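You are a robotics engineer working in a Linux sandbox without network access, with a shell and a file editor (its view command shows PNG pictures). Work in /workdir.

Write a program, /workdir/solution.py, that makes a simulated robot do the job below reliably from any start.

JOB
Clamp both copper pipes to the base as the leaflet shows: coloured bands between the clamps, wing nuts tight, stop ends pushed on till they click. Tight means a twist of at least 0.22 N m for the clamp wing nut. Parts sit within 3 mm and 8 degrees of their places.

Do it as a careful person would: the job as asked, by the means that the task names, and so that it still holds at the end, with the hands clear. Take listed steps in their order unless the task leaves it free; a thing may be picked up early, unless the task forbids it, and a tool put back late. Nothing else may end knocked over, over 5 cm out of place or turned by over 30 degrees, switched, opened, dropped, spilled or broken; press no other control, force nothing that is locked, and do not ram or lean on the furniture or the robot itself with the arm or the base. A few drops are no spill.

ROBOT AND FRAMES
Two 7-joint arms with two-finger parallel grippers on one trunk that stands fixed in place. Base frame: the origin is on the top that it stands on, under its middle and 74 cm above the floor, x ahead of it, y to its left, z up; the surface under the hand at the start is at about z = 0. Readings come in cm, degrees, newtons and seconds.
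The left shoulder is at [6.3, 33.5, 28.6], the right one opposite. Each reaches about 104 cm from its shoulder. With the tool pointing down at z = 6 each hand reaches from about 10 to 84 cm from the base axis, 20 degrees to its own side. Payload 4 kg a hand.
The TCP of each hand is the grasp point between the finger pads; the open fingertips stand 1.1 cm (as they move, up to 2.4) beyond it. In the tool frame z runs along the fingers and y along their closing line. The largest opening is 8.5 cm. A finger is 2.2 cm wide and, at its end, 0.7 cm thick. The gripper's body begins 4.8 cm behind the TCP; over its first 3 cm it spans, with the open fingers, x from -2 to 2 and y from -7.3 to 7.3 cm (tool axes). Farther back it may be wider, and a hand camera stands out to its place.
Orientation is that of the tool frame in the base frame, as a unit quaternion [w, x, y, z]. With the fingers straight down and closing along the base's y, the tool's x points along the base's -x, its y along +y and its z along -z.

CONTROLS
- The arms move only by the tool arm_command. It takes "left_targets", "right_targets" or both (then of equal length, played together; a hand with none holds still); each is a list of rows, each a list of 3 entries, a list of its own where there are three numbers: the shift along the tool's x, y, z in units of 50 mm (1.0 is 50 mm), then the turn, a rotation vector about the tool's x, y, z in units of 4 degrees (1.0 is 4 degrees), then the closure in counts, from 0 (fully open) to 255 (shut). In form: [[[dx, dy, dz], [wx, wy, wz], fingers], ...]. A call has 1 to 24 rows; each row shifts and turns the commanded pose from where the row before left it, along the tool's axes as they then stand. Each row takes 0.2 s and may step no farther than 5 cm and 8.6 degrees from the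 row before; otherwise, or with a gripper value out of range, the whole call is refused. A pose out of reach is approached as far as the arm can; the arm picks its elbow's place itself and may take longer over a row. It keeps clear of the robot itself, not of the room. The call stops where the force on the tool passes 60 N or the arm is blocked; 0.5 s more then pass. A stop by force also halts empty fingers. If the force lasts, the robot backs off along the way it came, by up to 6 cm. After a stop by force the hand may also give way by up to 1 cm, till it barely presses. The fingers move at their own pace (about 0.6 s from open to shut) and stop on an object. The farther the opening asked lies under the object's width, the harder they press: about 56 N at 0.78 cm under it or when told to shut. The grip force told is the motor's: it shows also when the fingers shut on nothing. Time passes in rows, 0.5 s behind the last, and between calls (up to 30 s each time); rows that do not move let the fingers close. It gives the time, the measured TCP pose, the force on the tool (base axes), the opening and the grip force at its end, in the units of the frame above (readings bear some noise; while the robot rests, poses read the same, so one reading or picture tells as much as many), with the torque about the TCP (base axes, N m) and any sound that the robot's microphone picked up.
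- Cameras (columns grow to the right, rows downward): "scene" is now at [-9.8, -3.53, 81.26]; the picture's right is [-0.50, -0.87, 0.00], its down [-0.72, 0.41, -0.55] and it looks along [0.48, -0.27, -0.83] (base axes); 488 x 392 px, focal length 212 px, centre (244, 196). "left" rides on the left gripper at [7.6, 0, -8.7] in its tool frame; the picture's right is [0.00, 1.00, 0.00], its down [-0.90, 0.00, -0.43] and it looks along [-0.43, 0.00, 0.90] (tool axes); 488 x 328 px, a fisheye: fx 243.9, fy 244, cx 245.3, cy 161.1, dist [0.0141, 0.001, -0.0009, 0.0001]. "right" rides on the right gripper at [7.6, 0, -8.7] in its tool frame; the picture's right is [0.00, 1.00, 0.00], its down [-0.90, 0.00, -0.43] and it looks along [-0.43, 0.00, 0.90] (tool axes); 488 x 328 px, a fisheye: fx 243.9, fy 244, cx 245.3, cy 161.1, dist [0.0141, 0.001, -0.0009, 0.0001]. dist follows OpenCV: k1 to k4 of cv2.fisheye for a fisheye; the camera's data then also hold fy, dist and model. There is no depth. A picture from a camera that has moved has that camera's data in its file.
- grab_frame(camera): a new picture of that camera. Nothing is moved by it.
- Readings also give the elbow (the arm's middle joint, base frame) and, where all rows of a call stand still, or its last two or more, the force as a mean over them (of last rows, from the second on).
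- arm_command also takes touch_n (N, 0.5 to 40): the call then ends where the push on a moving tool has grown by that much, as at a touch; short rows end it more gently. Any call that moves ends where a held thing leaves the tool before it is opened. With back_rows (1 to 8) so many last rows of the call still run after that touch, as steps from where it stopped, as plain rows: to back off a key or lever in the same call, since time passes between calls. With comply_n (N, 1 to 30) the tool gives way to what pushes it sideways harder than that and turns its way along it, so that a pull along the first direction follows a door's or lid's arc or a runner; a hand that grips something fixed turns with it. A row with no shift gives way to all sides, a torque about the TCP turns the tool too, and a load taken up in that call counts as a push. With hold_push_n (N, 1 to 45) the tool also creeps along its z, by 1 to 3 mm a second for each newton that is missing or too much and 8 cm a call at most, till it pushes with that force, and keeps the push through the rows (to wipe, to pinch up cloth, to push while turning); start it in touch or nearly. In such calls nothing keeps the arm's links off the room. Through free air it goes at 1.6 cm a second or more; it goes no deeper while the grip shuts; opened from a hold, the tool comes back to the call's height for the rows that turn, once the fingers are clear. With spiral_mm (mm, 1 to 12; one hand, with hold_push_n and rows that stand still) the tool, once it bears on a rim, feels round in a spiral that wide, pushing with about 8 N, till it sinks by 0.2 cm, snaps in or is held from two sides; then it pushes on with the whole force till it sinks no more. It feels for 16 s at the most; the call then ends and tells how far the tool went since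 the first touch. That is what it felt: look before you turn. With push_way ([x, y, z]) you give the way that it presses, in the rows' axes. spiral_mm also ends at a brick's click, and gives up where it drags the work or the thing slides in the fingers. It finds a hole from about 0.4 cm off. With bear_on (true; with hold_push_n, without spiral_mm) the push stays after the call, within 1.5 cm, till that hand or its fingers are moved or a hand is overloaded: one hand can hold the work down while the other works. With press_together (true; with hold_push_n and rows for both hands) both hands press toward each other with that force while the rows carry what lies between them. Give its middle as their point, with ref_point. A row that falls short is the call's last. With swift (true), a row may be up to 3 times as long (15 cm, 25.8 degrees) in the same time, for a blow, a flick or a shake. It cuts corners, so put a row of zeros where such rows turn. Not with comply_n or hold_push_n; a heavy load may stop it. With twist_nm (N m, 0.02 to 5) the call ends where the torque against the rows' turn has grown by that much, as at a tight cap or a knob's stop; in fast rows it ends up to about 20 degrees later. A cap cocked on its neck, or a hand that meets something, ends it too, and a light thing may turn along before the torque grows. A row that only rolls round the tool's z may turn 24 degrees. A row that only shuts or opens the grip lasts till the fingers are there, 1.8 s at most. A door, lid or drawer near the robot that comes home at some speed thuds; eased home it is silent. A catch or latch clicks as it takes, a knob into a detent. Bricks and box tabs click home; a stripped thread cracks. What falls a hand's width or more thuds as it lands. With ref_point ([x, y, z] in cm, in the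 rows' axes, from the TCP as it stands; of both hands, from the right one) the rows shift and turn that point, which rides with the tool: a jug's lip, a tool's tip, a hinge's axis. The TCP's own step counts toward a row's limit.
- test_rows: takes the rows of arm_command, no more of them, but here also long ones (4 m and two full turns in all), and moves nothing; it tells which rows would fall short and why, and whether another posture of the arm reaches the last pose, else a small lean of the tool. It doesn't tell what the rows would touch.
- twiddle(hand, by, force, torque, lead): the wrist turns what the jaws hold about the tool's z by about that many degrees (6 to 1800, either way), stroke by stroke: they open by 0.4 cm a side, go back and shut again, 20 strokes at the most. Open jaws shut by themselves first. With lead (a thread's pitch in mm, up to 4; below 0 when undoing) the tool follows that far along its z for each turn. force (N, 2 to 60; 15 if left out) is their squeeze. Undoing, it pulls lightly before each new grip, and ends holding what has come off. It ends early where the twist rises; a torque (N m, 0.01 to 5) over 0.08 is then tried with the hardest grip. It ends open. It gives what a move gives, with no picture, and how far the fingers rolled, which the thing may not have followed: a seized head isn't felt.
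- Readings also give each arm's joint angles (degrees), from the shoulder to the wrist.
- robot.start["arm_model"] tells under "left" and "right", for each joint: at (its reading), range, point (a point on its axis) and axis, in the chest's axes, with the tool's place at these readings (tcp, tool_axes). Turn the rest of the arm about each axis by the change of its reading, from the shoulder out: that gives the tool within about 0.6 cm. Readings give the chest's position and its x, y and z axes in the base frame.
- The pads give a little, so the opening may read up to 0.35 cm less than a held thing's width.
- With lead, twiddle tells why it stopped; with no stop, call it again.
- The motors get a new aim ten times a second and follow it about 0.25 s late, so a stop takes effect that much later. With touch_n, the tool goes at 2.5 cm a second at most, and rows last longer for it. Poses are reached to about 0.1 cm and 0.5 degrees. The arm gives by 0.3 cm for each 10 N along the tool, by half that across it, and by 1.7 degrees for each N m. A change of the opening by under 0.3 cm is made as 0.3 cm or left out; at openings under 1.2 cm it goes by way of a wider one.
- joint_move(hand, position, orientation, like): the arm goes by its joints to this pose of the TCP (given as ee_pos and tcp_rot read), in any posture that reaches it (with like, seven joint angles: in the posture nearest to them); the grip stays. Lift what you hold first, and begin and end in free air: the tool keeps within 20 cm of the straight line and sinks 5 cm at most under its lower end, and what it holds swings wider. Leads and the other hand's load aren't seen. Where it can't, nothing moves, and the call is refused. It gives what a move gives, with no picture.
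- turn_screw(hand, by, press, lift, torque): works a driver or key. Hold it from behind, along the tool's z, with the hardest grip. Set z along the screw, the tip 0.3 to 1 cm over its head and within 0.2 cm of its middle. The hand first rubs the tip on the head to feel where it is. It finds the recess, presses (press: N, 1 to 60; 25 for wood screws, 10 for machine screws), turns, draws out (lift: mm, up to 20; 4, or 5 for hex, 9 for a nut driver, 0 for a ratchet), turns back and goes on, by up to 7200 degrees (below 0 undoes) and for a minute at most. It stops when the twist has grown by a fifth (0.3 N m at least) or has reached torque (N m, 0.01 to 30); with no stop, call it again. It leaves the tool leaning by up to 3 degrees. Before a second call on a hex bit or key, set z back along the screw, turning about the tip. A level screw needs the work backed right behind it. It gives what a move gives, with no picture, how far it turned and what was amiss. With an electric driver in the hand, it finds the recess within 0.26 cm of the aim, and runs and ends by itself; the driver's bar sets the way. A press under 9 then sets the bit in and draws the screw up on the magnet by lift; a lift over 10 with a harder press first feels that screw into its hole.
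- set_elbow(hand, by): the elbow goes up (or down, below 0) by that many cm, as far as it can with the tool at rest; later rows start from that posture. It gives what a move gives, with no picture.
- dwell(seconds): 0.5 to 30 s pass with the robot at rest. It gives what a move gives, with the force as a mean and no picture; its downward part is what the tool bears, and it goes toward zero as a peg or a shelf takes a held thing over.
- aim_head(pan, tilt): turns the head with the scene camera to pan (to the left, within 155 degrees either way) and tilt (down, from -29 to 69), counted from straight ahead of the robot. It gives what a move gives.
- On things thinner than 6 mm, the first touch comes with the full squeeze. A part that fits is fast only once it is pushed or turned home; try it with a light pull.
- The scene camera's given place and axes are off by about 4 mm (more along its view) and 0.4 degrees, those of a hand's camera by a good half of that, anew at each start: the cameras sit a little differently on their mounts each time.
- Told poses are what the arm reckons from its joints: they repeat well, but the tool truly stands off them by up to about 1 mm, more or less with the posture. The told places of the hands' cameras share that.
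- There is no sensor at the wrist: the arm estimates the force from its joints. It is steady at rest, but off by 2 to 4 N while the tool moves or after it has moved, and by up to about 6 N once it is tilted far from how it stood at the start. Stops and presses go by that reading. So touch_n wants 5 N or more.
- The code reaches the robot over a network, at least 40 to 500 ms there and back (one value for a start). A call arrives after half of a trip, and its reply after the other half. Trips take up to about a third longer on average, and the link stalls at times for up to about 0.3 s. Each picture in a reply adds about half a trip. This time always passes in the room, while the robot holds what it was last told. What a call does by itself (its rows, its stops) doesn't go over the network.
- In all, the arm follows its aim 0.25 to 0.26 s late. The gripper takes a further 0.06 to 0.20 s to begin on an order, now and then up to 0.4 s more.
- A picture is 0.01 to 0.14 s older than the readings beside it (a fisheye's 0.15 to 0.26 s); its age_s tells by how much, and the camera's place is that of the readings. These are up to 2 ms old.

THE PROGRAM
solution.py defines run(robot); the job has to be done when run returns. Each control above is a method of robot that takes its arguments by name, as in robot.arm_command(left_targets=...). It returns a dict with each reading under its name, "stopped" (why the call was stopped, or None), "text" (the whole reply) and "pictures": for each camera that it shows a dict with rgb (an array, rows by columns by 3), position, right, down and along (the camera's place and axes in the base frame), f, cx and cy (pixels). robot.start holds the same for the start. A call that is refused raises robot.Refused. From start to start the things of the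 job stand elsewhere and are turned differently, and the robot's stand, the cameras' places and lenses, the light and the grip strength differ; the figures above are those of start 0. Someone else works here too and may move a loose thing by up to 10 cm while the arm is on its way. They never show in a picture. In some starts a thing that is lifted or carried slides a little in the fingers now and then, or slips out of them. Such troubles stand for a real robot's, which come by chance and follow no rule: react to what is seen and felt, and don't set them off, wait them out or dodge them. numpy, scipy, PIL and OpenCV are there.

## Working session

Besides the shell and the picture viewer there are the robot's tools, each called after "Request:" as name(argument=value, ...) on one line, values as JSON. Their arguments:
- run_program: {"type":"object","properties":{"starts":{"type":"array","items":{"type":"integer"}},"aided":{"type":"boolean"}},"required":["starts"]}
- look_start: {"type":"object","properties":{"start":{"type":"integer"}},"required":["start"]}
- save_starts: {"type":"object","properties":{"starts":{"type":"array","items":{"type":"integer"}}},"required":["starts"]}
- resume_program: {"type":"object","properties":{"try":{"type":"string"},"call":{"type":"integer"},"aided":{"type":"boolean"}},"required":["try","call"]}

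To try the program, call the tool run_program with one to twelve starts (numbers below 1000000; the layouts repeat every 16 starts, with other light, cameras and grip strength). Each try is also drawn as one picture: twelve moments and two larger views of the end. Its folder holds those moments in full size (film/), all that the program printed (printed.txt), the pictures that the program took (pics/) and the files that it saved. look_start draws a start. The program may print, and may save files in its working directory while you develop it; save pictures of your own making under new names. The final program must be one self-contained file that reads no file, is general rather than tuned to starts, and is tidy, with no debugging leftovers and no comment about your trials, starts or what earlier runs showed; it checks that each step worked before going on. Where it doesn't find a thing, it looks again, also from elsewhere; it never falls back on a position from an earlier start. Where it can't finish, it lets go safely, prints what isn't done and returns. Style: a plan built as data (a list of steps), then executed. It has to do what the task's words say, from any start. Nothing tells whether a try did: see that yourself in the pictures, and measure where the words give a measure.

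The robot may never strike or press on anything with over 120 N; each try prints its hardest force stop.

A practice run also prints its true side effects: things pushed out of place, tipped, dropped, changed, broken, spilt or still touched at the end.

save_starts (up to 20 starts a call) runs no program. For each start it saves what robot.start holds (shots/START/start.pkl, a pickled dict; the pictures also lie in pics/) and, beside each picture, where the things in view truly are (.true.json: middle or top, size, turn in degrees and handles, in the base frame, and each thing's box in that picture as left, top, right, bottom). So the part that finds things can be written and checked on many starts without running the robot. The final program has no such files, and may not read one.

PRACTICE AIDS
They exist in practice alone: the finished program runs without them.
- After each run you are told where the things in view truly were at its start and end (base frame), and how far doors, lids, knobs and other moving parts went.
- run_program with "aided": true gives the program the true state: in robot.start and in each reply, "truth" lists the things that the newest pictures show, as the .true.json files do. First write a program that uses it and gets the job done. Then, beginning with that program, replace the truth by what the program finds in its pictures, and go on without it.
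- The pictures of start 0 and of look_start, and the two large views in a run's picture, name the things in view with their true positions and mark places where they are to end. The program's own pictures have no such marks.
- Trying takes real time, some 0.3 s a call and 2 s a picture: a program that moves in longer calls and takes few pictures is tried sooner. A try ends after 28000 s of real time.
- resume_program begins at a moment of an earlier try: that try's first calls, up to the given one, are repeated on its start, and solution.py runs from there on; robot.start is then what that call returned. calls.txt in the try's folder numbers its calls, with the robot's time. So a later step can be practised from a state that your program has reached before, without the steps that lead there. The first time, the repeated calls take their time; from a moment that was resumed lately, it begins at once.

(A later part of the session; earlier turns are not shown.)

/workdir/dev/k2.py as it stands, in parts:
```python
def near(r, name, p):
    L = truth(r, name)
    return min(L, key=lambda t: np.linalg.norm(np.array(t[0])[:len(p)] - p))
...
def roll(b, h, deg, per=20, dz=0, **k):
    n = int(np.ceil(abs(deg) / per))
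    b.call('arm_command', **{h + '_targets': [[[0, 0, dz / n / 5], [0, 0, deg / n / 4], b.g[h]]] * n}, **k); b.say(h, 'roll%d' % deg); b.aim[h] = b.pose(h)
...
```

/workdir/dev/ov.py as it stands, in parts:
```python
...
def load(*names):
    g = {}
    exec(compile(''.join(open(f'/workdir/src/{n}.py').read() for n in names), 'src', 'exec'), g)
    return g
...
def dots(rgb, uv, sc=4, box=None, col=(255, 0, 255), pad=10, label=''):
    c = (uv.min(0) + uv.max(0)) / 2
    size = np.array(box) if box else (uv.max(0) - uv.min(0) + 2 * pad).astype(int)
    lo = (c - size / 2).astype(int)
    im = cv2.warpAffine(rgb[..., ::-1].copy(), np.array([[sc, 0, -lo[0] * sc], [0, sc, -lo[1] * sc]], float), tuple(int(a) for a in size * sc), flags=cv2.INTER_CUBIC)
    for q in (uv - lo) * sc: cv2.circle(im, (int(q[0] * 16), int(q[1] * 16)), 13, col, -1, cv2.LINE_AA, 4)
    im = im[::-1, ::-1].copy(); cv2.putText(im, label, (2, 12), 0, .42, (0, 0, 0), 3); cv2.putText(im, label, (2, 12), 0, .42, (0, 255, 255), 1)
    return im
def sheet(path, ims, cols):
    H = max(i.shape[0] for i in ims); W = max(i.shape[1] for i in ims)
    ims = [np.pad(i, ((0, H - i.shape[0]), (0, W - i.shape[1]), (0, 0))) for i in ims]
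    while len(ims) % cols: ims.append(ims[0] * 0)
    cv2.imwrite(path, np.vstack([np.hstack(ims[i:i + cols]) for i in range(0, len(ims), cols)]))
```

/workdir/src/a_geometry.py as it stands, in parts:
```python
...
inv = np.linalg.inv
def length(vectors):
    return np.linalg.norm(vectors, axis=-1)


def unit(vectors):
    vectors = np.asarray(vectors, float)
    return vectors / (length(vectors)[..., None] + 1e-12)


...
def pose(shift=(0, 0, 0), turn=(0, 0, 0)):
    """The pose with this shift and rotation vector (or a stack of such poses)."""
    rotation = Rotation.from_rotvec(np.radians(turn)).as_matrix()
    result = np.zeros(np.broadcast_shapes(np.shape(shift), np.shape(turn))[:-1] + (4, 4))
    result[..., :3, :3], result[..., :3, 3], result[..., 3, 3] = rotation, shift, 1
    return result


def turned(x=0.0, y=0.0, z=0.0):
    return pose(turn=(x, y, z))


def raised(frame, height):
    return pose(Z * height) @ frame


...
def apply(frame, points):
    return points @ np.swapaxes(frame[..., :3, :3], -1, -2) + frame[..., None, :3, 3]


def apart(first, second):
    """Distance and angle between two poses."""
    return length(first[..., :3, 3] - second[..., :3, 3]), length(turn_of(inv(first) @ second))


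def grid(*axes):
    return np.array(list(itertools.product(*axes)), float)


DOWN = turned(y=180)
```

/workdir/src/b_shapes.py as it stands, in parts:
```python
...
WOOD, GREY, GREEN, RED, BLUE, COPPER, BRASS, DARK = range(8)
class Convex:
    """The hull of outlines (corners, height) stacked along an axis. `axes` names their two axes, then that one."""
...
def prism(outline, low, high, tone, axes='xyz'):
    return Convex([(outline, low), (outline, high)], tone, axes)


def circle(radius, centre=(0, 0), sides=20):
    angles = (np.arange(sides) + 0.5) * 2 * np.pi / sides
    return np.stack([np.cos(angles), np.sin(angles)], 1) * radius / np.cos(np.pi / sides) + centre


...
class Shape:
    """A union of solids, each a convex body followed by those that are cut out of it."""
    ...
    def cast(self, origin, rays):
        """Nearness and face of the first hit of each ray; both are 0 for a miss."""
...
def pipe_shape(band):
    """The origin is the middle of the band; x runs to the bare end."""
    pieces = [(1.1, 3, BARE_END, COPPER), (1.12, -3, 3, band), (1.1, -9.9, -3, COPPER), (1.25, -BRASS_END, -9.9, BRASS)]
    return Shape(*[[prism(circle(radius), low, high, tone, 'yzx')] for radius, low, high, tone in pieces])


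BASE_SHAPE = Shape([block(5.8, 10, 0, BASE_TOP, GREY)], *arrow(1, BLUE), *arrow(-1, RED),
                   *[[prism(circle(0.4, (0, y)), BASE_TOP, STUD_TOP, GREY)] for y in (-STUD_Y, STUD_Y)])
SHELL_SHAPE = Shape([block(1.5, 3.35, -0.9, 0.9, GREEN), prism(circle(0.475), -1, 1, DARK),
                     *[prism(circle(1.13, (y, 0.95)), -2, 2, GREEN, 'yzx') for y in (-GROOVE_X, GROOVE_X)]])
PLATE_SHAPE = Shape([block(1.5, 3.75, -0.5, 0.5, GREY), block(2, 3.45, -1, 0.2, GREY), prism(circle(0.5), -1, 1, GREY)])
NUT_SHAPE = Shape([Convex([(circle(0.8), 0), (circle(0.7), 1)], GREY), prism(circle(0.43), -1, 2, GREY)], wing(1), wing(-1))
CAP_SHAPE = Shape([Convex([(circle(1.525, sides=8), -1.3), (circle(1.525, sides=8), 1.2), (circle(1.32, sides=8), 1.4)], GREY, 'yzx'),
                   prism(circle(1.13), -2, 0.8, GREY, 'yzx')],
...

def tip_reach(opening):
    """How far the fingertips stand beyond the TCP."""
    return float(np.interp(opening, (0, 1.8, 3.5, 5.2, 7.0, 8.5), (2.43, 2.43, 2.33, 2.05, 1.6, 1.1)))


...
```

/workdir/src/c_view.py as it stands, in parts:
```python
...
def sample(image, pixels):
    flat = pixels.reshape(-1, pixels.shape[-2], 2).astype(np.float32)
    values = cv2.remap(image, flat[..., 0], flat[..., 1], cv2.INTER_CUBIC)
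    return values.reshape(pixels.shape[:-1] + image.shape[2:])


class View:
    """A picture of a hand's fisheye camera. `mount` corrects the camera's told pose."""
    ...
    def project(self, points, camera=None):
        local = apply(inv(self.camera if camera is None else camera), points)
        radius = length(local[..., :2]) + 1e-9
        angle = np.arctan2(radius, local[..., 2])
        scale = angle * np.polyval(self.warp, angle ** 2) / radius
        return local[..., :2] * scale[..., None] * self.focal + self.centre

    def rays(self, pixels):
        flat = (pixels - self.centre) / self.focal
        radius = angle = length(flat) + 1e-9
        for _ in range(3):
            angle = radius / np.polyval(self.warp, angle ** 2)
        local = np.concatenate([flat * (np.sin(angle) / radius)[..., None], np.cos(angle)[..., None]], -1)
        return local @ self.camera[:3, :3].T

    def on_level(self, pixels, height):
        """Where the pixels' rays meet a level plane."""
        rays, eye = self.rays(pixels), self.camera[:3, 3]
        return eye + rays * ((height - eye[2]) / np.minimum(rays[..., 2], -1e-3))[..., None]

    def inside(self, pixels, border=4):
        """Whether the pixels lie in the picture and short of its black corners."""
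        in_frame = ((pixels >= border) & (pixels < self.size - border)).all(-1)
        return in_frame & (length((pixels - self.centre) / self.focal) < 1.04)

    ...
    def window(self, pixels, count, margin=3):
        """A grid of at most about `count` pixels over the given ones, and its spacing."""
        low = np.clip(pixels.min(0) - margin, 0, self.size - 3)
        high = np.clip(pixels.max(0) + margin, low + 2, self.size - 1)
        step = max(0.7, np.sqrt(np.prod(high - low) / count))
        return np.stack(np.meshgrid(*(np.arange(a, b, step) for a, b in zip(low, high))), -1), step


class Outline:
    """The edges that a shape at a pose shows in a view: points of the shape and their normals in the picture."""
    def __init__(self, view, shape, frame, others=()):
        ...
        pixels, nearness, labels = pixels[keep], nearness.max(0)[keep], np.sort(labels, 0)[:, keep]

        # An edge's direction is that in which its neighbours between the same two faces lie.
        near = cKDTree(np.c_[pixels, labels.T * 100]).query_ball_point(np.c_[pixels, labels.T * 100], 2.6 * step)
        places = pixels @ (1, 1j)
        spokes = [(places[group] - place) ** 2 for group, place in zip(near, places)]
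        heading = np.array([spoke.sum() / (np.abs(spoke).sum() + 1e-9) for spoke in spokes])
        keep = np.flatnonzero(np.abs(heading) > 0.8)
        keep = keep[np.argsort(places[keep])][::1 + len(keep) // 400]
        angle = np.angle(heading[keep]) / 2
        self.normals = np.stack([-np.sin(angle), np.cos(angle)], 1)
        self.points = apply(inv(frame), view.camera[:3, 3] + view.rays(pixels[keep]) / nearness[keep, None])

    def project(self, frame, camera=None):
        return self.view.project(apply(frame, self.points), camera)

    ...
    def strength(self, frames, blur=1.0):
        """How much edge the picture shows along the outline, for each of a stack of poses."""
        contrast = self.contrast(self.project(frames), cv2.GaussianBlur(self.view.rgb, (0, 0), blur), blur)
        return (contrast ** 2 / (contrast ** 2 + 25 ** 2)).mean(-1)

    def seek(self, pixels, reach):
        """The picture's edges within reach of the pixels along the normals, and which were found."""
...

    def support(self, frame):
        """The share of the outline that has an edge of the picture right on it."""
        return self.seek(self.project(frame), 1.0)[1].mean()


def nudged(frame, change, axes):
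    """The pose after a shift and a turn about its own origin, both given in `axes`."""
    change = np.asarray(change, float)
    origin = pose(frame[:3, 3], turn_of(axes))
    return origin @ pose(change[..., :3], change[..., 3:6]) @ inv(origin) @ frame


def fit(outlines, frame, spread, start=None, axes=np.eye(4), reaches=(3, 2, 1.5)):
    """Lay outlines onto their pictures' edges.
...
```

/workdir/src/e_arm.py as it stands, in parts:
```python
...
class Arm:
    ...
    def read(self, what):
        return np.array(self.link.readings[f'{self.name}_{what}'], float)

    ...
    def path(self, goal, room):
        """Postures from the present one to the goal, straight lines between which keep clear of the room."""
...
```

View /workdir/v/a.png

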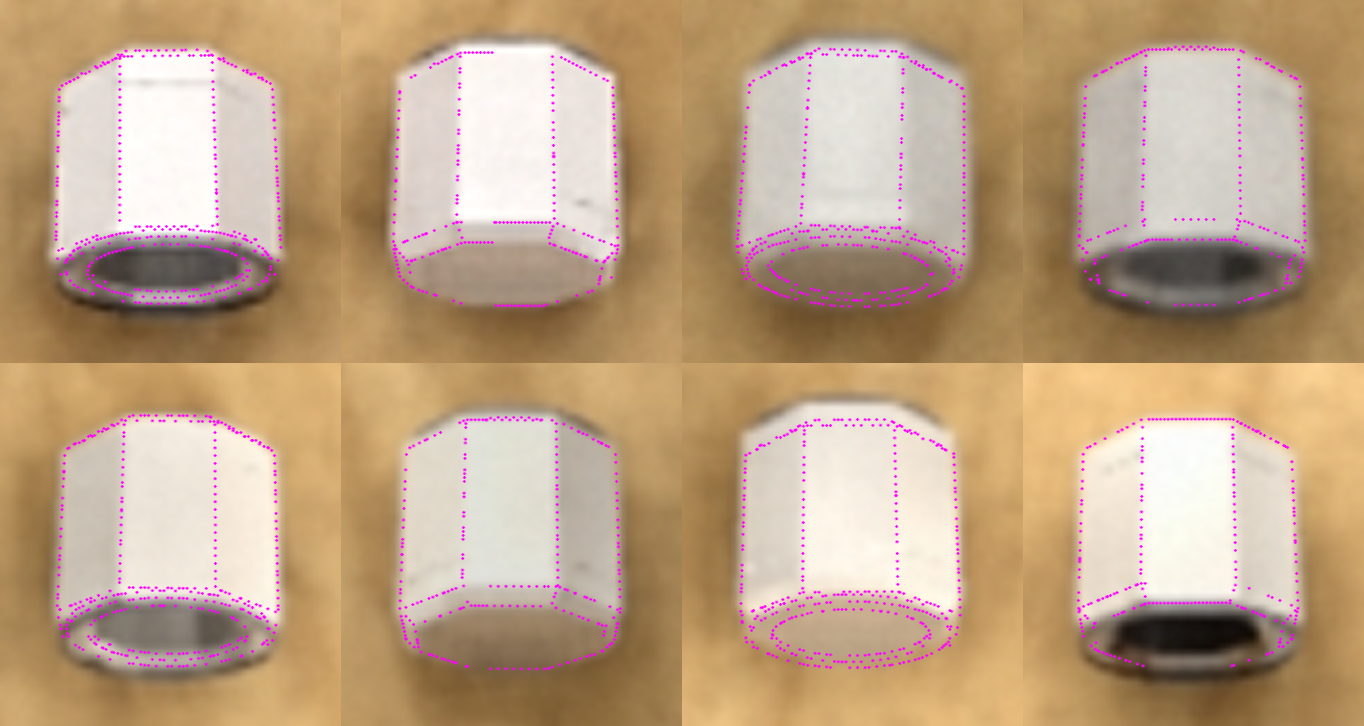

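View /workdir/v/b.png

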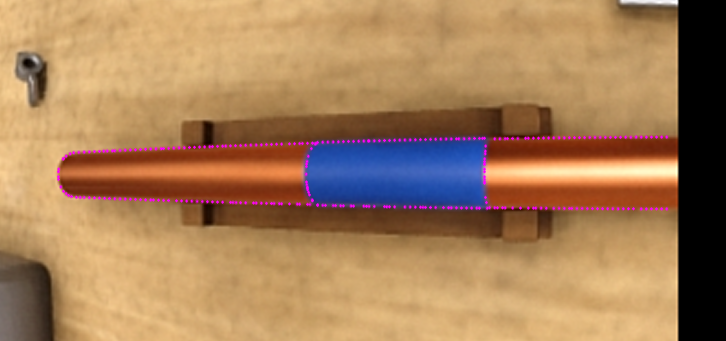

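```bash
cd /workdir; python3 - <<'E'
s=open('src/b_shapes.py').read()
a=s.index('CAP_SHAPE ='); b=s.index('\n\n\ndef tip_reach')
s=s[:a]+'''SOCKET = prism(circle(1.15), -2, 0.8, GREY, 'yzx')
CAP_SHAPE = Shape([Convex([(circle(r, sides=8), x) for r, x in ((1.53, -1.4), (1.53, 1.2), (1.32, 1.4))], GREY, 'yzx'), SOCKET],
                  [prism(circle(1.47), -1.5, -1.4, GREY, 'yzx'), SOCKET])'''+s[b:]
s+='''

# ---------------------------------------------------------------- kinds of parts

@dataclass(eq=False)
class Grasp:
    """A tool pose in a part's frame and the width between the fingers."""
    tool: np.ndarray
    width: float
    penalty: float
    final: bool


def grasps(rest, width, centre, depth, leans=(0, -15, 15, -30, 30, -45, 45), floor=0.2, final=30, penalty=0):
    """Grasps from above, closing along y, on a part that lies on the table at the pose `rest`.

    The fingertips reach `depth` past `centre` but stay `floor` over the table. Up to a lean of
    `final` degrees the part can be fitted with them.
    """
    found = []
    for lean, half_turn in itertools.product(leans, (0, 180)):
        tool = pose(centre) @ turned(y=lean) @ DOWN @ turned(z=half_turn)
        reach = min(depth, (centre[2] - floor - abs(tool[2, 0])) / -tool[2, 2])
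        tool = inv(rest) @ tool @ pose(Z * (reach - tip_reach(width)))
        found.append(Grasp(tool, width, penalty + 0.8 * abs(lean), abs(lean) <= final))
    return found


@dataclass(eq=False)
class Kind:
    """How a kind of part looks, lies on the table and is held."""
    name: str
    shape: Shape
    tone: int
    area: tuple
    rests: list
    symmetries: list
    grasps: list


@dataclass(eq=False)
class Part:
    kind: Kind
    pose: np.ndarray
    score: float = 1.0

    @property
    def centre(self):
        return self.pose[:3, 3]

    @property
    def corners(self):
        return apply(self.pose, self.kind.shape.corners)


def lying(shape, *turns):
    """Poses in which the shape, turned by each of these rotation vectors, stands on the table."""
    return [raised(frame, -apply(frame, shape.corners)[:, 2].min()) for frame in pose(turn=turns)]


HALF_TURN = [np.eye(4), turned(z=180)]


def slab_kind(name, shape, tone, area):
    """Shells and plates: held by their ends, or by their sides to be moved or turned over."""
    rests = lying(shape, (0, 0, 0), (0, 180, 0), (0, 90, 0))
    width, span, _ = shape.high - shape.low
    holds = []
    for rest in rests:
        holds += grasps(rest, span, rest[:3, 3], 0.55)
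    for rest in rests[:2]:
        holds += grasps(turned(z=90) @ rest, width, rest[:3, 3], 0.4, (0, -25, 25), final=-1, penalty=10)
    return Kind(name, shape, tone, area, rests, HALF_TURN, holds)


def pipe_kind(name, band):
    rests = [pose(Z * 1.9), pose(Z * 1.2)]
    return Kind(name, pipe_shape(band), band, (5, 22), rests, [np.eye(4)], grasps(rests[0], 2.2, Z * 1.9, 0.55, (0, -15, 15)))


def nut_kind():
    """A nut that lies on its side is stood up first: taken at a lean by the fingers' corners and turned."""
    upright, fallen = lying(NUT_SHAPE, (0, 0, 0), (0, 113, 0))
    wings = apply(fallen, np.array([[0, 0, 1.45]]))[0]
    holds = grasps(upright, 3.9, Z * 1.45, 0.95, (0, -15, 15), final=0)
    holds += grasps(fallen, 3.9, wings, 0.4, (0, -15, 15), floor=0.1, final=-1)
    holds += grasps(fallen, 3.9, wings + (-0.56, 0, 0.47), 0.3, (-40,), floor=0.12, final=-1)
    return Kind('wing nut', NUT_SHAPE, GREY, (1.2, 9), [upright, fallen], HALF_TURN, holds)


def cap_kind():
    rests = lying(CAP_SHAPE, (0, 0, 0), (0, 90, 0), (0, -90, 0))
    holds = [hold for rest in rests for hold in grasps(rest, 3.05, rest[:3, 3], 1.0, final=15)]
    return Kind('stop end', CAP_SHAPE, GREY, (6, 19), rests, [turned(x=45 * i) for i in range(8)], holds)


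BASE = Kind('base', BASE_SHAPE, GREY, (170, 330), [np.eye(4)], [np.eye(4)], [])
SHELL = slab_kind('clamp shell', SHELL_SHAPE, GREEN, (7, 34))
PLATE = slab_kind('cover plate', PLATE_SHAPE, GREY, (4, 36))
RED_PIPE, BLUE_PIPE = pipe_kind('red pipe', RED), pipe_kind('blue pipe', BLUE)
NUT, CAP = nut_kind(), cap_kind()
LOOSE_KINDS = (SHELL, PLATE, RED_PIPE, BLUE_PIPE, NUT, CAP)
'''
open('src/b_shapes.py','w').write(s)
s=open('src/c_view.py').read()
s=s.replace("        keep = keep[np.argsort(places[keep])][::1 + len(keep) // 400]\n","        stride = 1 + len(keep) // 400\n        keep = keep[np.argsort(places[keep])][::stride]\n        self.spacing = step * stride\n")
s=s.replace('''    def support(self, frame):
        """The share of the outline that has an edge of the picture right on it."""
        return self.seek(self.project(frame), 1.0)[1].mean()
''','''    def support(self, frame):
        """The share of the outline that has an edge of the picture right on it."""
        return self.seek(self.project(frame), 1.0)[1].sum() / max(len(self.points), 1)
''')
open('src/c_view.py','w').write(s)
E
cat > src/d_find.py <<'E'


# ---------------------------------------------------------------- finding parts

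def tones_of(rgb):
    """Each pixel's tone, judged against the wood around it."""
    red, green, blue = np.moveaxis(cv2.GaussianBlur(rgb, (0, 0), 0.6) + 4, -1, 0)
    traits = np.stack([(red - blue) / (red + blue), (red - green) / (red + green), np.log(red + green)], -1)
    wood = ((traits > (0.12, 0.01, 5)) & (traits < (0.45, 0.16, 7))).all(-1)
    for _ in range(2):
        usual = np.median(traits[wood], 0) if wood.any() else np.zeros(3)
        wood = (np.abs(traits - usual) < (0.08, 0.04, 0.4)).all(-1)
    weighted = cv2.blur(np.dstack([traits * wood[..., None], wood]).astype(np.float32), (55, 55))
    local = (weighted[..., :3] + 0.02 * usual) / (weighted[..., 3:] + 0.02)
    warmer, redder, lighter = np.moveaxis(traits - local, -1, 0)
    glare = (red > 250) & (traits[..., 0] > 0.4 * usual[0])
    tones = np.full(red.shape, WOOD, np.uint8)
    tones[(warmer + 0.17 * np.minimum(lighter, 0) < -0.09) & ~glare] = GREY
    tones[(redder > 0.08) & (warmer > 0.08)] = COPPER
    tones[(warmer > 0.2) & (redder < 0.07)] = BRASS
    tones[(lighter < -1.2) & (tones != COPPER)] = DARK
    tones[(green > 1.15 * red) & (green > 1.12 * blue)] = GREEN
    tones[(blue > 1.5 * red) & (blue > 1.15 * green)] = BLUE
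    tones[(red > 1.9 * green) & (green < 1.4 * blue)] = RED
    return tones


def tone_credit():
    """What a pixel counts, by the tone expected (row) and the tone seen (column)."""
    credit = 0.5 + 0.5 * np.eye(8)
    credit[DARK] = credit[:, DARK] = credit[RED, COPPER] = 1
    credit[RED, BLUE] = credit[BLUE, RED] = credit[BLUE, COPPER] = -2
    credit[WOOD] = credit[:, WOOD] = 0
    return credit


CREDIT = tone_credit()


def grown(mask, pixels):
    size = 2 * int(round(pixels)) + 1
    return cv2.dilate(mask.astype(np.uint8), cv2.getStructuringElement(cv2.MORPH_ELLIPSE, (size, size))) > 0


class Finder:
    """Recognises parts that lie on the table in a view. `known` things (shape, pose) are masked out."""

    def __init__(self, view, known=()):
        self.view, self.known = view, list(known)
        self.tones = tones_of(view.rgb)
        rows, columns = np.indices(self.tones.shape)
        self.pixels = np.stack([columns, rows], -1).astype(float)
        coarse = self.pixels[1::3, 1::3]
        hidden = view.cast(view.rays(coarse.reshape(-1, 2)), [view.gripper, *known])[1].reshape(coarse.shape[:2]) > 0
        hidden = cv2.resize(hidden.astype(np.uint8), tuple(view.size), interpolation=cv2.INTER_NEAREST)
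        self.seen = view.inside(self.pixels, 1) & ~grown(hidden, 2)

    def blobs(self, tone):
        """Patches of a tone: their mask, place and area on the table."""
        mask = self.tones == tone
        if tone == GREY:
            mask = (mask | (self.tones == DARK)) & ~grown((self.tones == GREEN) | (self.tones == BLUE), 2)
        mask &= self.seen
        labels, _ = ndimage.label(ndimage.binary_fill_holes(grown(mask, 1)), np.ones((3, 3)))
        for label in np.flatnonzero(np.bincount(labels[mask], minlength=1) > 20):
            blob = ndimage.binary_fill_holes((labels == label) & mask)
            middle = self.pixels[blob].mean(0)
            place, right, below = self.view.on_level(middle + [(0, 0), (1, 0), (0, 1)], 1.0)
            yield blob, place, blob.sum() * length(np.cross(right - place, below - place))

    def parts(self, kinds, near, within):
        """The parts of these kinds that lie within a distance of a place."""
        found = []
        for tone in {kind.tone for kind in kinds}:
            for blob, place, area in self.blobs(tone):
                if length(place[:2] - near[:2]) < within:
                    guesses = [guess for kind in kinds if kind.tone == tone and kind.area[0] < area < kind.area[1]
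                               for guess in self.guesses(kind, blob)]
                    found += self.best(guesses, blob)
        return found

    def overlap(self, kind, frame, blob, pixels):
        """How well the silhouette covers the blob (0 to 1), the share of it in sight and the pixels of its own tone."""
        tones = self.view.cast(self.view.rays(pixels), [(kind.shape, frame)])[1] % 8
        at = tuple(np.round(pixels[:, ::-1]).astype(int).T)
        seen, shown = self.seen[at], tones != WOOD
        match = CREDIT[tones, self.tones[at]][seen].sum() / max((seen & (shown | blob[at])).sum(), 1)
        return match, seen[shown].sum() / max(shown.sum(), 1), pixels[seen & (tones == kind.tone)]

    def guesses(self, kind, blob):
        """For each way to lie and each heading: the part laid over the blob."""
        view, middle = self.view, self.pixels[blob].mean(0)
        ground = view.on_level(self.pixels[blob], 1.0)[:, :2]
        axis = np.linalg.eigh(np.cov(ground.T))[1][:, 1]
        step = 90 if kind.shape.high[:2].max() > 8 else 15
        headings = np.degrees(np.arctan2(axis[1], axis[0])) + np.arange(0, 360, step)
        for rest, heading in itertools.product(kind.rests, headings):
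            level = apply(rest, kind.shape.corners)[:, 2].mean()
            frame = pose(view.on_level(middle, level) * (1, 1, 0), Z * heading) @ rest
            for _ in range(2):
                corners = np.vstack([view.project(apply(frame, kind.shape.corners)), self.pixels[blob][::7]])
                match, _, own = self.overlap(kind, frame, blob, view.window(corners, 90 * step / 2)[0].reshape(-1, 2))
                if len(own):
                    frame = pose(view.on_level(middle, level) - view.on_level(own.mean(0), level)) @ frame
            yield Part(kind, frame, match)

    def best(self, guesses, blob):
        """Fit the likeliest guesses to the edges; returns a list of the best, or an empty one."""
        tried, rated = [], []
        guesses = sorted(guesses, key=lambda guess: -guess.score)
        for guess in guesses:
            if guess.score < max(0.35, guesses[0].score - 0.15) or len(tried) == 8:
                break
            if any(other.kind is guess.kind and apart(other.pose, guess.pose @ symmetry)[1] < 25
                   and abs(other.centre[2] - guess.centre[2]) < 0.3 for other in tried for symmetry in guess.kind.symmetries):
                continue
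            tried.append(guess)
            rated.append(self.rate(guess, blob))
        merit, part = max(rated, key=lambda pair: pair[0], default=(0, None))
        return [part] if merit > 0 else []

    def rate(self, guess, blob):
        view, shape, frame = self.view, guess.kind.shape, guess.pose
        for reaches in ((3, 2), (1.5, 1.5)):
            outline = Outline(view, shape, frame, self.known)
            if len(outline.points) < 12:
                return 0, guess
            frame = nudged(frame, fit([outline], frame, (0.3, 0.3, 0.02, 0.2, 0.2, 6), reaches=reaches), np.eye(4))
        corners = np.vstack([view.project(apply(frame, shape.corners)), self.pixels[blob][::7]])
        pixels = view.window(corners, 5000, 6)[0].reshape(-1, 2)
        match, in_sight, _ = self.overlap(guess.kind, frame, blob, pixels)
        at = tuple(np.round(pixels[:, ::-1]).astype(int).T)
        wood = (self.tones[at] == WOOD)[self.seen[at]].mean()
        if match < 0.45 or in_sight < 0.6 or wood < 0.2:
            return 0, guess
        edges = (outline.strength(frame, 0.6) - 0.3) * len(outline.points) * outline.spacing / np.sqrt(blob.sum())
        return match + 0.06 * edges, Part(guess.kind, frame, match * in_sight)
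E
cat > dev/t5.py <<'E'
import sys, time, glob, json; sys.path.insert(0,'dev')
from ov import *
S=load('a_geometry','b_shapes','c_view','d_find'); globals().update(S)
def logview(l,m=np.eye(4)):
    T=pose(l['ee_pos'],np.degrees(Rotation.from_quat(np.roll(l['tcp_rot'],-1)).as_rotvec())); return View(l['pic'],T,l['opening'],m)
NAMES={'clamp shell':SHELL,'clamp cover plate':PLATE,'red banded pipe':RED_PIPE,'blue banded pipe':BLUE_PIPE,'clamp wing nut':NUT,'pipe stop end':CAP,'clamp base':BASE}
def true_pose(t):
    n=t['name']; c=np.array(t['centre'],float); yaw=t['yaw']; tilt=t['tilt']
    if 'shell' in n or 'plate' in n: return pose(c,(0,0,yaw))@turned(y=tilt)
    if 'nut' in n: return pose(c,(0,0,yaw+90))@turned(y=-tilt)@pose((0,0,-1.1))
    if 'stop' in n: return pose(c,(0,0,yaw))
    if 'red b' in n: return pose(c,(0,0,yaw+180))@pose((-2.1,0,0))
    if 'blue b' in n: return pose(c,(0,0,yaw))@pose((-2.1,0,0))
    if 'base' in n: return pose(c*[1,1,0],(0,0,yaw+90))
ROBOT=Shape(*[[prism(circle(r,c),0,h,GREY)] for r,c,h in ((4.9,(6,33),34),(4.9,(6,-33),34),(5.6,(0,0),9))],[prism(grid((-6,8),(-3,3)),6,13,DARK)])
def judge(p,things):
    T=[t for t in things if NAMES.get(t['name']) is p.kind]
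    if not T: return 99,0
    t=min(T,key=lambda t:length(true_pose(t)[:2,3]-p.centre[:2])); P=true_pose(t)
    syms=p.kind.symmetries+([turned(z=180)@s for s in p.kind.symmetries] if p.kind is CAP else [])
    return length(P[:3,3]-p.centre),min(apart(P@s,p.pose)[1] for s in syms)
if __name__=='__main__':
    MM=pickle.load(open('dev/mm.pkl','rb'))
    for s in map(int,sys.argv[1:]):
        L=pickle.load(open(f'runs/026_start{s}/log.pkl','rb')); things=pickle.load(open(f'runs/026_start{s}/things.pkl','rb')); t0=time.time()
        B=true_pose([t for t in things if t['name']=='clamp base'][0])
        for i,l in enumerate(L):
            v=logview(l,MM[s][l['hand']]); out=[]
            if l['tag']=='survey': P=Finder(v,[(ROBOT,np.eye(4))]).parts([BASE],v.camera[:3,3]-X*10,35)+Finder(v,[(ROBOT,np.eye(4)),(BASE_SHAPE,B)]).parts(LOOSE_KINDS,v.camera[:3,3]-X*10,28)
            elif l['tag']=='cal': continue
            else: P=Finder(v,[(ROBOT,np.eye(4)),(BASE_SHAPE,B)]).parts(LOOSE_KINDS,v.tool[:3,3],5)
            for p in P:
                d,a=judge(p,things); out.append('%s%s %.2f %.2f/%.0f'%('**' if d>.8 or a>15 else '',p.kind.name.split()[-1][:4],p.score,d,a))
            print(s,i,l['tag'][-4:],' | '.join(out),end='\n' if l['tag']=='survey' else '  ;  ')
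        print('time',time.time()-t0)
E
python3 dev/t5.py 17 22
```

```text
17 0 rvey base 0.93 0.19/0 | plat 0.84 0.08/0 | plat 0.85 0.29/0 | shel 0.92 0.14/0 | pipe 0.81 0.01/0
17 1 rvey base 0.94 0.20/0 | plat 0.85 0.19/0 | end 0.88 0.18/3 | nut 0.82 0.22/3 | **end 0.60 10.28/0 | shel 0.89 0.35/0 | pipe 0.77 0.03/0
17 2 rvey end 0.86 0.21/2 | nut 0.78 0.10/2 | **shel 0.49 1.04/90 | shel 0.91 0.27/1 | pipe 0.83 0.12/0
17 3 rvey nut 0.87 0.09/0 | end 0.88 0.27/4 | shel 0.93 0.09/0 | shel 0.94 0.09/1
17 4 rvey base 0.94 0.15/0 | end 0.86 0.08/0 | nut 0.85 0.17/1 | plat 0.86 0.22/1 | end 0.85 0.34/4 | shel 0.92 0.19/0 | shel 0.93 0.19/0
17 5 rvey base 0.94 0.13/0 | plat 0.86 0.13/0 | end 0.86 0.24/2 | shel 0.93 0.05/0 | shel 0.92 0.27/0
17 6 rvey **base 0.76 55.24/176 | base 0.94 0.32/0 | nut 0.81 0.05/2 | shel 0.86 0.38/1 | **pipe 0.68 0.94/2
17 7 rvey **base 0.78 52.05/6 | nut 0.67 0.27/1
17 8 rvey 
17 9 rvey 
17 10 rvey nut 0.76 0.25/0
17 11 rvey base 0.93 0.19/0 | nut 0.84 0.12/0 | shel 0.92 0.24/0 | shel 0.93 0.13/0
17 15 hell shel 0.98 0.08/1  ;  17 16 hell shel 0.97 0.07/0  ;  17 17 hell shel 0.96 0.11/0  ;  17 18 late plat 0.87 0.13/0  ;  17 19 pipe pipe 0.86 0.16/0  ;  17 20 pipe pipe 0.90 0.13/0  ;  17 21  nut nut 0.83 0.12/0  ;  17 22  nut nut 0.92 0.04/1  ;  17 23  end end 0.89 0.17/0  ;  17 24  end end 0.89 0.09/0  ;  17 28 late plat 0.87 0.14/0  ;  17 29  nut nut 0.78 0.09/1  ;  17 30  nut nut 0.88 0.12/0  ;  17 31  end end 0.88 0.10/1  ;  17 32  end end 0.88 0.09/2  ;  time 24.788315296173096
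22 0 rvey **base 0.75 56.69/7 | base 0.88 0.16/0 | nut 0.81 0.28/1 | end 0.79 0.10/0 | shel 0.92 0.31/0 | pipe 0.73 0.10/1
22 1 rvey **base 0.81 52.88/177 | nut 0.87 0.15/0
22 2 rvey **base 0.78 50.93/180
22 3 rvey 
22 4 rvey nut 0.81 0.15/6 | shel 0.93 0.09/0
22 5 rvey base 0.83 0.49/0 | nut 0.76 0.36/1 | **end 0.83 0.36/83 | plat 0.84 0.18/0 | shel 0.94 0.24/1
22 6 rvey base 0.95 0.18/0 | end 0.89 0.37/2 | end 0.87 0.07/2 | pipe 0.84 0.13/0 | pipe 0.78 0.19/1
22 7 rvey base 0.94 0.18/0 | end 0.83 0.19/0 | shel 0.95 0.05/1 | shel 0.91 0.21/1 | **pipe 0.47 11.76/13 | pipe 0.83 0.78/1
22 8 rvey **base 0.60 30.36/9 | end 0.90 0.25/1 | nut 0.76 0.18/3 | shel 0.94 0.17/1 | **shel 0.43 0.98/91
22 9 rvey nut 0.77 0.05/1 | plat 0.87 0.18/0 | shel 0.95 0.22/1 | shel 0.94 0.11/1
22 10 rvey base 0.95 0.14/0 | end 0.81 0.08/1 | nut 0.80 0.31/1 | plat 0.82 0.15/0 | shel 0.94 0.19/1 | shel 0.94 0.13/1 | shel 0.93 0.08/1
22 11 rvey base 0.93 0.19/0 | end 0.88 0.11/0 | end 0.87 0.37/0 | plat 0.85 0.10/1 | shel 0.93 0.07/0 | shel 0.93 0.17/0
22 15 hell shel 0.95 0.10/0  ;  22 16 late plat 0.87 0.18/0  ;  22 17 pipe pipe 0.92 0.06/0  ;  22 18  nut nut 0.78 0.14/0  ;  22 19  nut nut 0.90 0.08/1  ;  22 20  end end 0.86 0.23/0  ;  22 21  end end 0.88 0.18/1  ;  22 25 hell shel 0.97 0.04/1  ;  22 26 pipe pipe 0.87 0.10/1  ;  22 27  nut nut 0.79 0.08/0  ;  22 28  nut nut 0.89 0.08/0  ;  22 29  end end 0.90 0.06/0  ;  22 30  end end 0.89 0.17/1  ;  time 29.54253053665161
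```

```bash
cd /workdir; python3 - <<'E'
s=open('src/d_find.py').read()
s=s.replace("    credit[RED, BLUE] = credit[BLUE, RED] = credit[BLUE, COPPER] = -2\n","    credit[RED, (GREY, BLUE, DARK)] = credit[BLUE, (GREY, RED, COPPER, DARK)] = -0.5\n")
open('src/d_find.py','w').write(s)
s=open('dev/t5.py').read()
a=s.index('            for p in P:\n')
s=s[:a]+'''            for p in P:
                d,a=judge(p,things); n=p.kind.name.split()[-1][:4]
                if d>.8 or a>15: print(' **',s,i,n,'%.2f %.2f/%.0f'%(p.score,d,a),end='')
                else: ok.setdefault((l['tag']=='survey',n),[]).append((p.score,d,a))
                if p.kind is CAP: caps.append((round(p.centre[1]),int(np.degrees(np.arctan2(p.pose[1,0],p.pose[0,0]))),l['tag'][0]))
            if l['tag']!='survey' and not P: print(' MISSED',i,l['tag'],end='')
        print('\\n',s,'caps',sorted(caps)); print({k[1]+'SC'[1-k[0]]:(len(v),round(min(x[0] for x in v),2).item(),round(max(x[1] for x in v),2).item()) for k,v in ok.items()})
'''
s=s.replace("t0=time.time()","t0=time.time(); ok={}; caps=[]")
open('dev/t5.py','w').write(s)
E
(python3 dev/t5.py 3 9 17 > /tmp/o1 &  python3 dev/t5.py 13 22 > /tmp/o2; wait); cat /tmp/o1 /tmp/o2
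```

```text
 ** 3 0 nut 0.47 15.10/120 ** 3 3 plat 0.47 30.24/90 ** 3 6 plat 0.46 39.46/94 ** 3 6 pipe 0.76 1.01/0 ** 3 8 plat 0.46 43.19/75 ** 3 8 pipe 0.51 57.72/113
 3 caps [(0, -88, 's'), (0, -85, 'p'), (0, -85, 'p'), (1, 95, 's'), (26, 113, 's'), (26, 114, 's')]
{'baseS': (6, 0.74, 0.5), 'nutS': (8, 0.76, 0.35), 'shelS': (14, 0.61, 0.38), 'pipeS': (5, 0.7, 0.75), 'platS': (5, 0.71, 0.41), 'endS': (4, 0.84, 0.37), 'platC': (2, 0.88, 0.1), 'pipeC': (1, 0.91, 0.28), 'nutC': (4, 0.79, 0.17), 'endC': (2, 0.88, 0.23), 'shelC': (3, 0.94, 0.08)}
 ** 9 3 end 0.86 1.01/81 ** 9 6 base 0.69 55.45/6 ** 9 7 base 0.72 51.76/175
 9 caps [(9, -72, 'p'), (9, -71, 'p'), (9, 102, 's'), (9, 108, 's'), (9, 112, 's'), (37, 141, 's'), (38, -115, 's'), (38, 61, 's'), (38, 63, 's')]
{'baseS': (6, 0.91, 0.36), 'platS': (6, 0.84, 0.32), 'nutS': (5, 0.8, 0.31), 'endS': (6, 0.84, 0.5), 'pipeS': (5, 0.7, 0.44), 'shelS': (11, 0.86, 0.47), 'shelC': (2, 0.95, 0.12), 'platC': (2, 0.87, 0.24), 'pipeC': (2, 0.81, 0.37), 'nutC': (2, 0.81, 0.16), 'endC': (2, 0.89, 0.09)}
 ** 17 1 end 0.60 10.28/0 ** 17 2 shel 0.49 1.04/90 ** 17 6 base 0.70 55.24/176 ** 17 6 pipe 0.66 0.94/2 ** 17 7 base 0.74 52.05/6
 17 caps [(15, -68, 's'), (16, -63, 'p'), (16, 114, 'p'), (16, 117, 's'), (21, 115, 's'), (40, -65, 's'), (41, -63, 's'), (41, -59, 's'), (41, 115, 'p'), (41, 116, 'p'), (41, 118, 's')]
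{'baseS': (6, 0.92, 0.32), 'platS': (5, 0.84, 0.29), 'shelS': (12, 0.86, 0.38), 'pipeS': (3, 0.77, 0.12), 'endS': (6, 0.85, 0.34), 'nutS': (8, 0.67, 0.27), 'shelC': (3, 0.96, 0.11), 'platC': (2, 0.87, 0.14), 'pipeC': (2, 0.86, 0.16), 'nutC': (4, 0.78, 0.12), 'endC': (4, 0.88, 0.17)}
 ** 13 1 nut 0.69 32.03/121 ** 13 1 shel 0.56 0.61/90 ** 13 2 base 0.54 26.86/174 ** 13 3 end 0.78 1.13/86 ** 13 4 nut 0.48 29.12/129 ** 13 6 base 0.51 26.47/5 ** 13 6 base 0.70 55.77/3 ** 13 6 shel 0.39 1.22/90 ** 13 7 base 0.72 51.91/4 ** 13 8 base 0.49 69.72/91
 13 caps [(12, -81, 's'), (12, 98, 's'), (13, -78, 'p'), (13, -78, 's'), (13, -77, 'p'), (33, 156, 's'), (34, -112, 's'), (34, -108, 's'), (34, 69, 'p'), (34, 70, 'p'), (34, 72, 's')]
{'baseS': (6, 0.9, 0.4), 'nutS': (6, 0.48, 0.67), 'platS': (9, 0.6, 0.57), 'shelS': (10, 0.87, 0.52), 'pipeS': (4, 0.67, 0.45), 'endS': (6, 0.74, 0.53), 'shelC': (3, 0.94, 0.23), 'pipeC': (2, 0.79, 0.37), 'nutC': (4, 0.55, 0.15), 'platC': (1, 0.89, 0.09), 'endC': (4, 0.9, 0.2)}
 ** 22 0 base 0.68 56.69/7 ** 22 1 base 0.76 52.88/177 ** 22 2 base 0.72 50.93/180 ** 22 5 end 0.83 0.36/83 ** 22 8 base 0.58 30.36/9 ** 22 8 shel 0.43 0.98/91
 22 caps [(-36, -101, 's'), (-36, -100, 'p'), (-36, -100, 's'), (-36, -99, 'p'), (-36, -99, 's'), (-36, -99, 's'), (-35, 80, 's'), (-5, -87, 'p'), (-5, 9, 's'), (-5, 95, 's'), (-4, -87, 's'), (-4, 92, 's'), (-4, 93, 'p')]
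{'baseS': (6, 0.81, 0.49), 'nutS': (7, 0.76, 0.36), 'endS': (8, 0.79, 0.37), 'shelS': (13, 0.91, 0.31), 'pipeS': (4, 0.73, 0.78), 'platS': (4, 0.82, 0.18), 'shelC': (2, 0.95, 0.1), 'platC': (1, 0.87, 0.18), 'pipeC': (2, 0.87, 0.1), 'nutC': (4, 0.78, 0.14), 'endC': (4, 0.86, 0.23)}
```

```bash
cd /workdir; cat > dev/t6.py <<'E'
from t5 import *
def rough(view, frame):
    eye = apply(inv(frame), view.camera[None, :3, 3])[0]; end = np.sign(eye[0])
    across = np.linspace(-1.2, 1.2, 25)
    spots = grid([1.42 * end], across, across); spots = spots[length(spots[:, 1:] * (1, 1.35)) < 1.21]
    light = np.log(sample(view.rgb, view.project(apply(frame, spots))).sum(-1) + 10)
    terms = np.c_[spots, spots[:, 2] ** 2]
    return end, unit(eye - spots.mean(0))[0] * end, np.std(light - terms @ np.linalg.lstsq(terms, light, rcond=None)[0])
MM=pickle.load(open('dev/mm.pkl','rb')); ims=[]
for s in (17,3,9,13,22):
    L=pickle.load(open(f'runs/026_start{s}/log.pkl','rb'))
    for i,l in enumerate(L):
        v=logview(l,MM[s][l['hand']])
        if 'stop' in l['tag'] or l['tag']=='cal':
            for p in Finder(v,[(ROBOT,np.eye(4))]).parts([CAP],v.tool[:3,3],5 if 'stop' in l['tag'] else 22):
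                e,c,r=rough(v,p.pose)
                if p.score>.75: ims.append((r,dots(l['pic']['rgb'],v.project(p.centre[None]),2,box=(64,64),label='%.3f %.2f %d'%(r,c,e))))
sheet('v/a.png',[i for r,i in sorted(ims,key=lambda a:a[0])],11)
E
python3 dev/t6.py
```

```text
/workdir/dev/t6.py:6: RuntimeWarning: invalid value encountered in log
  light = np.log(sample(view.rgb, view.project(apply(frame, spots))).sum(-1) + 10)
```

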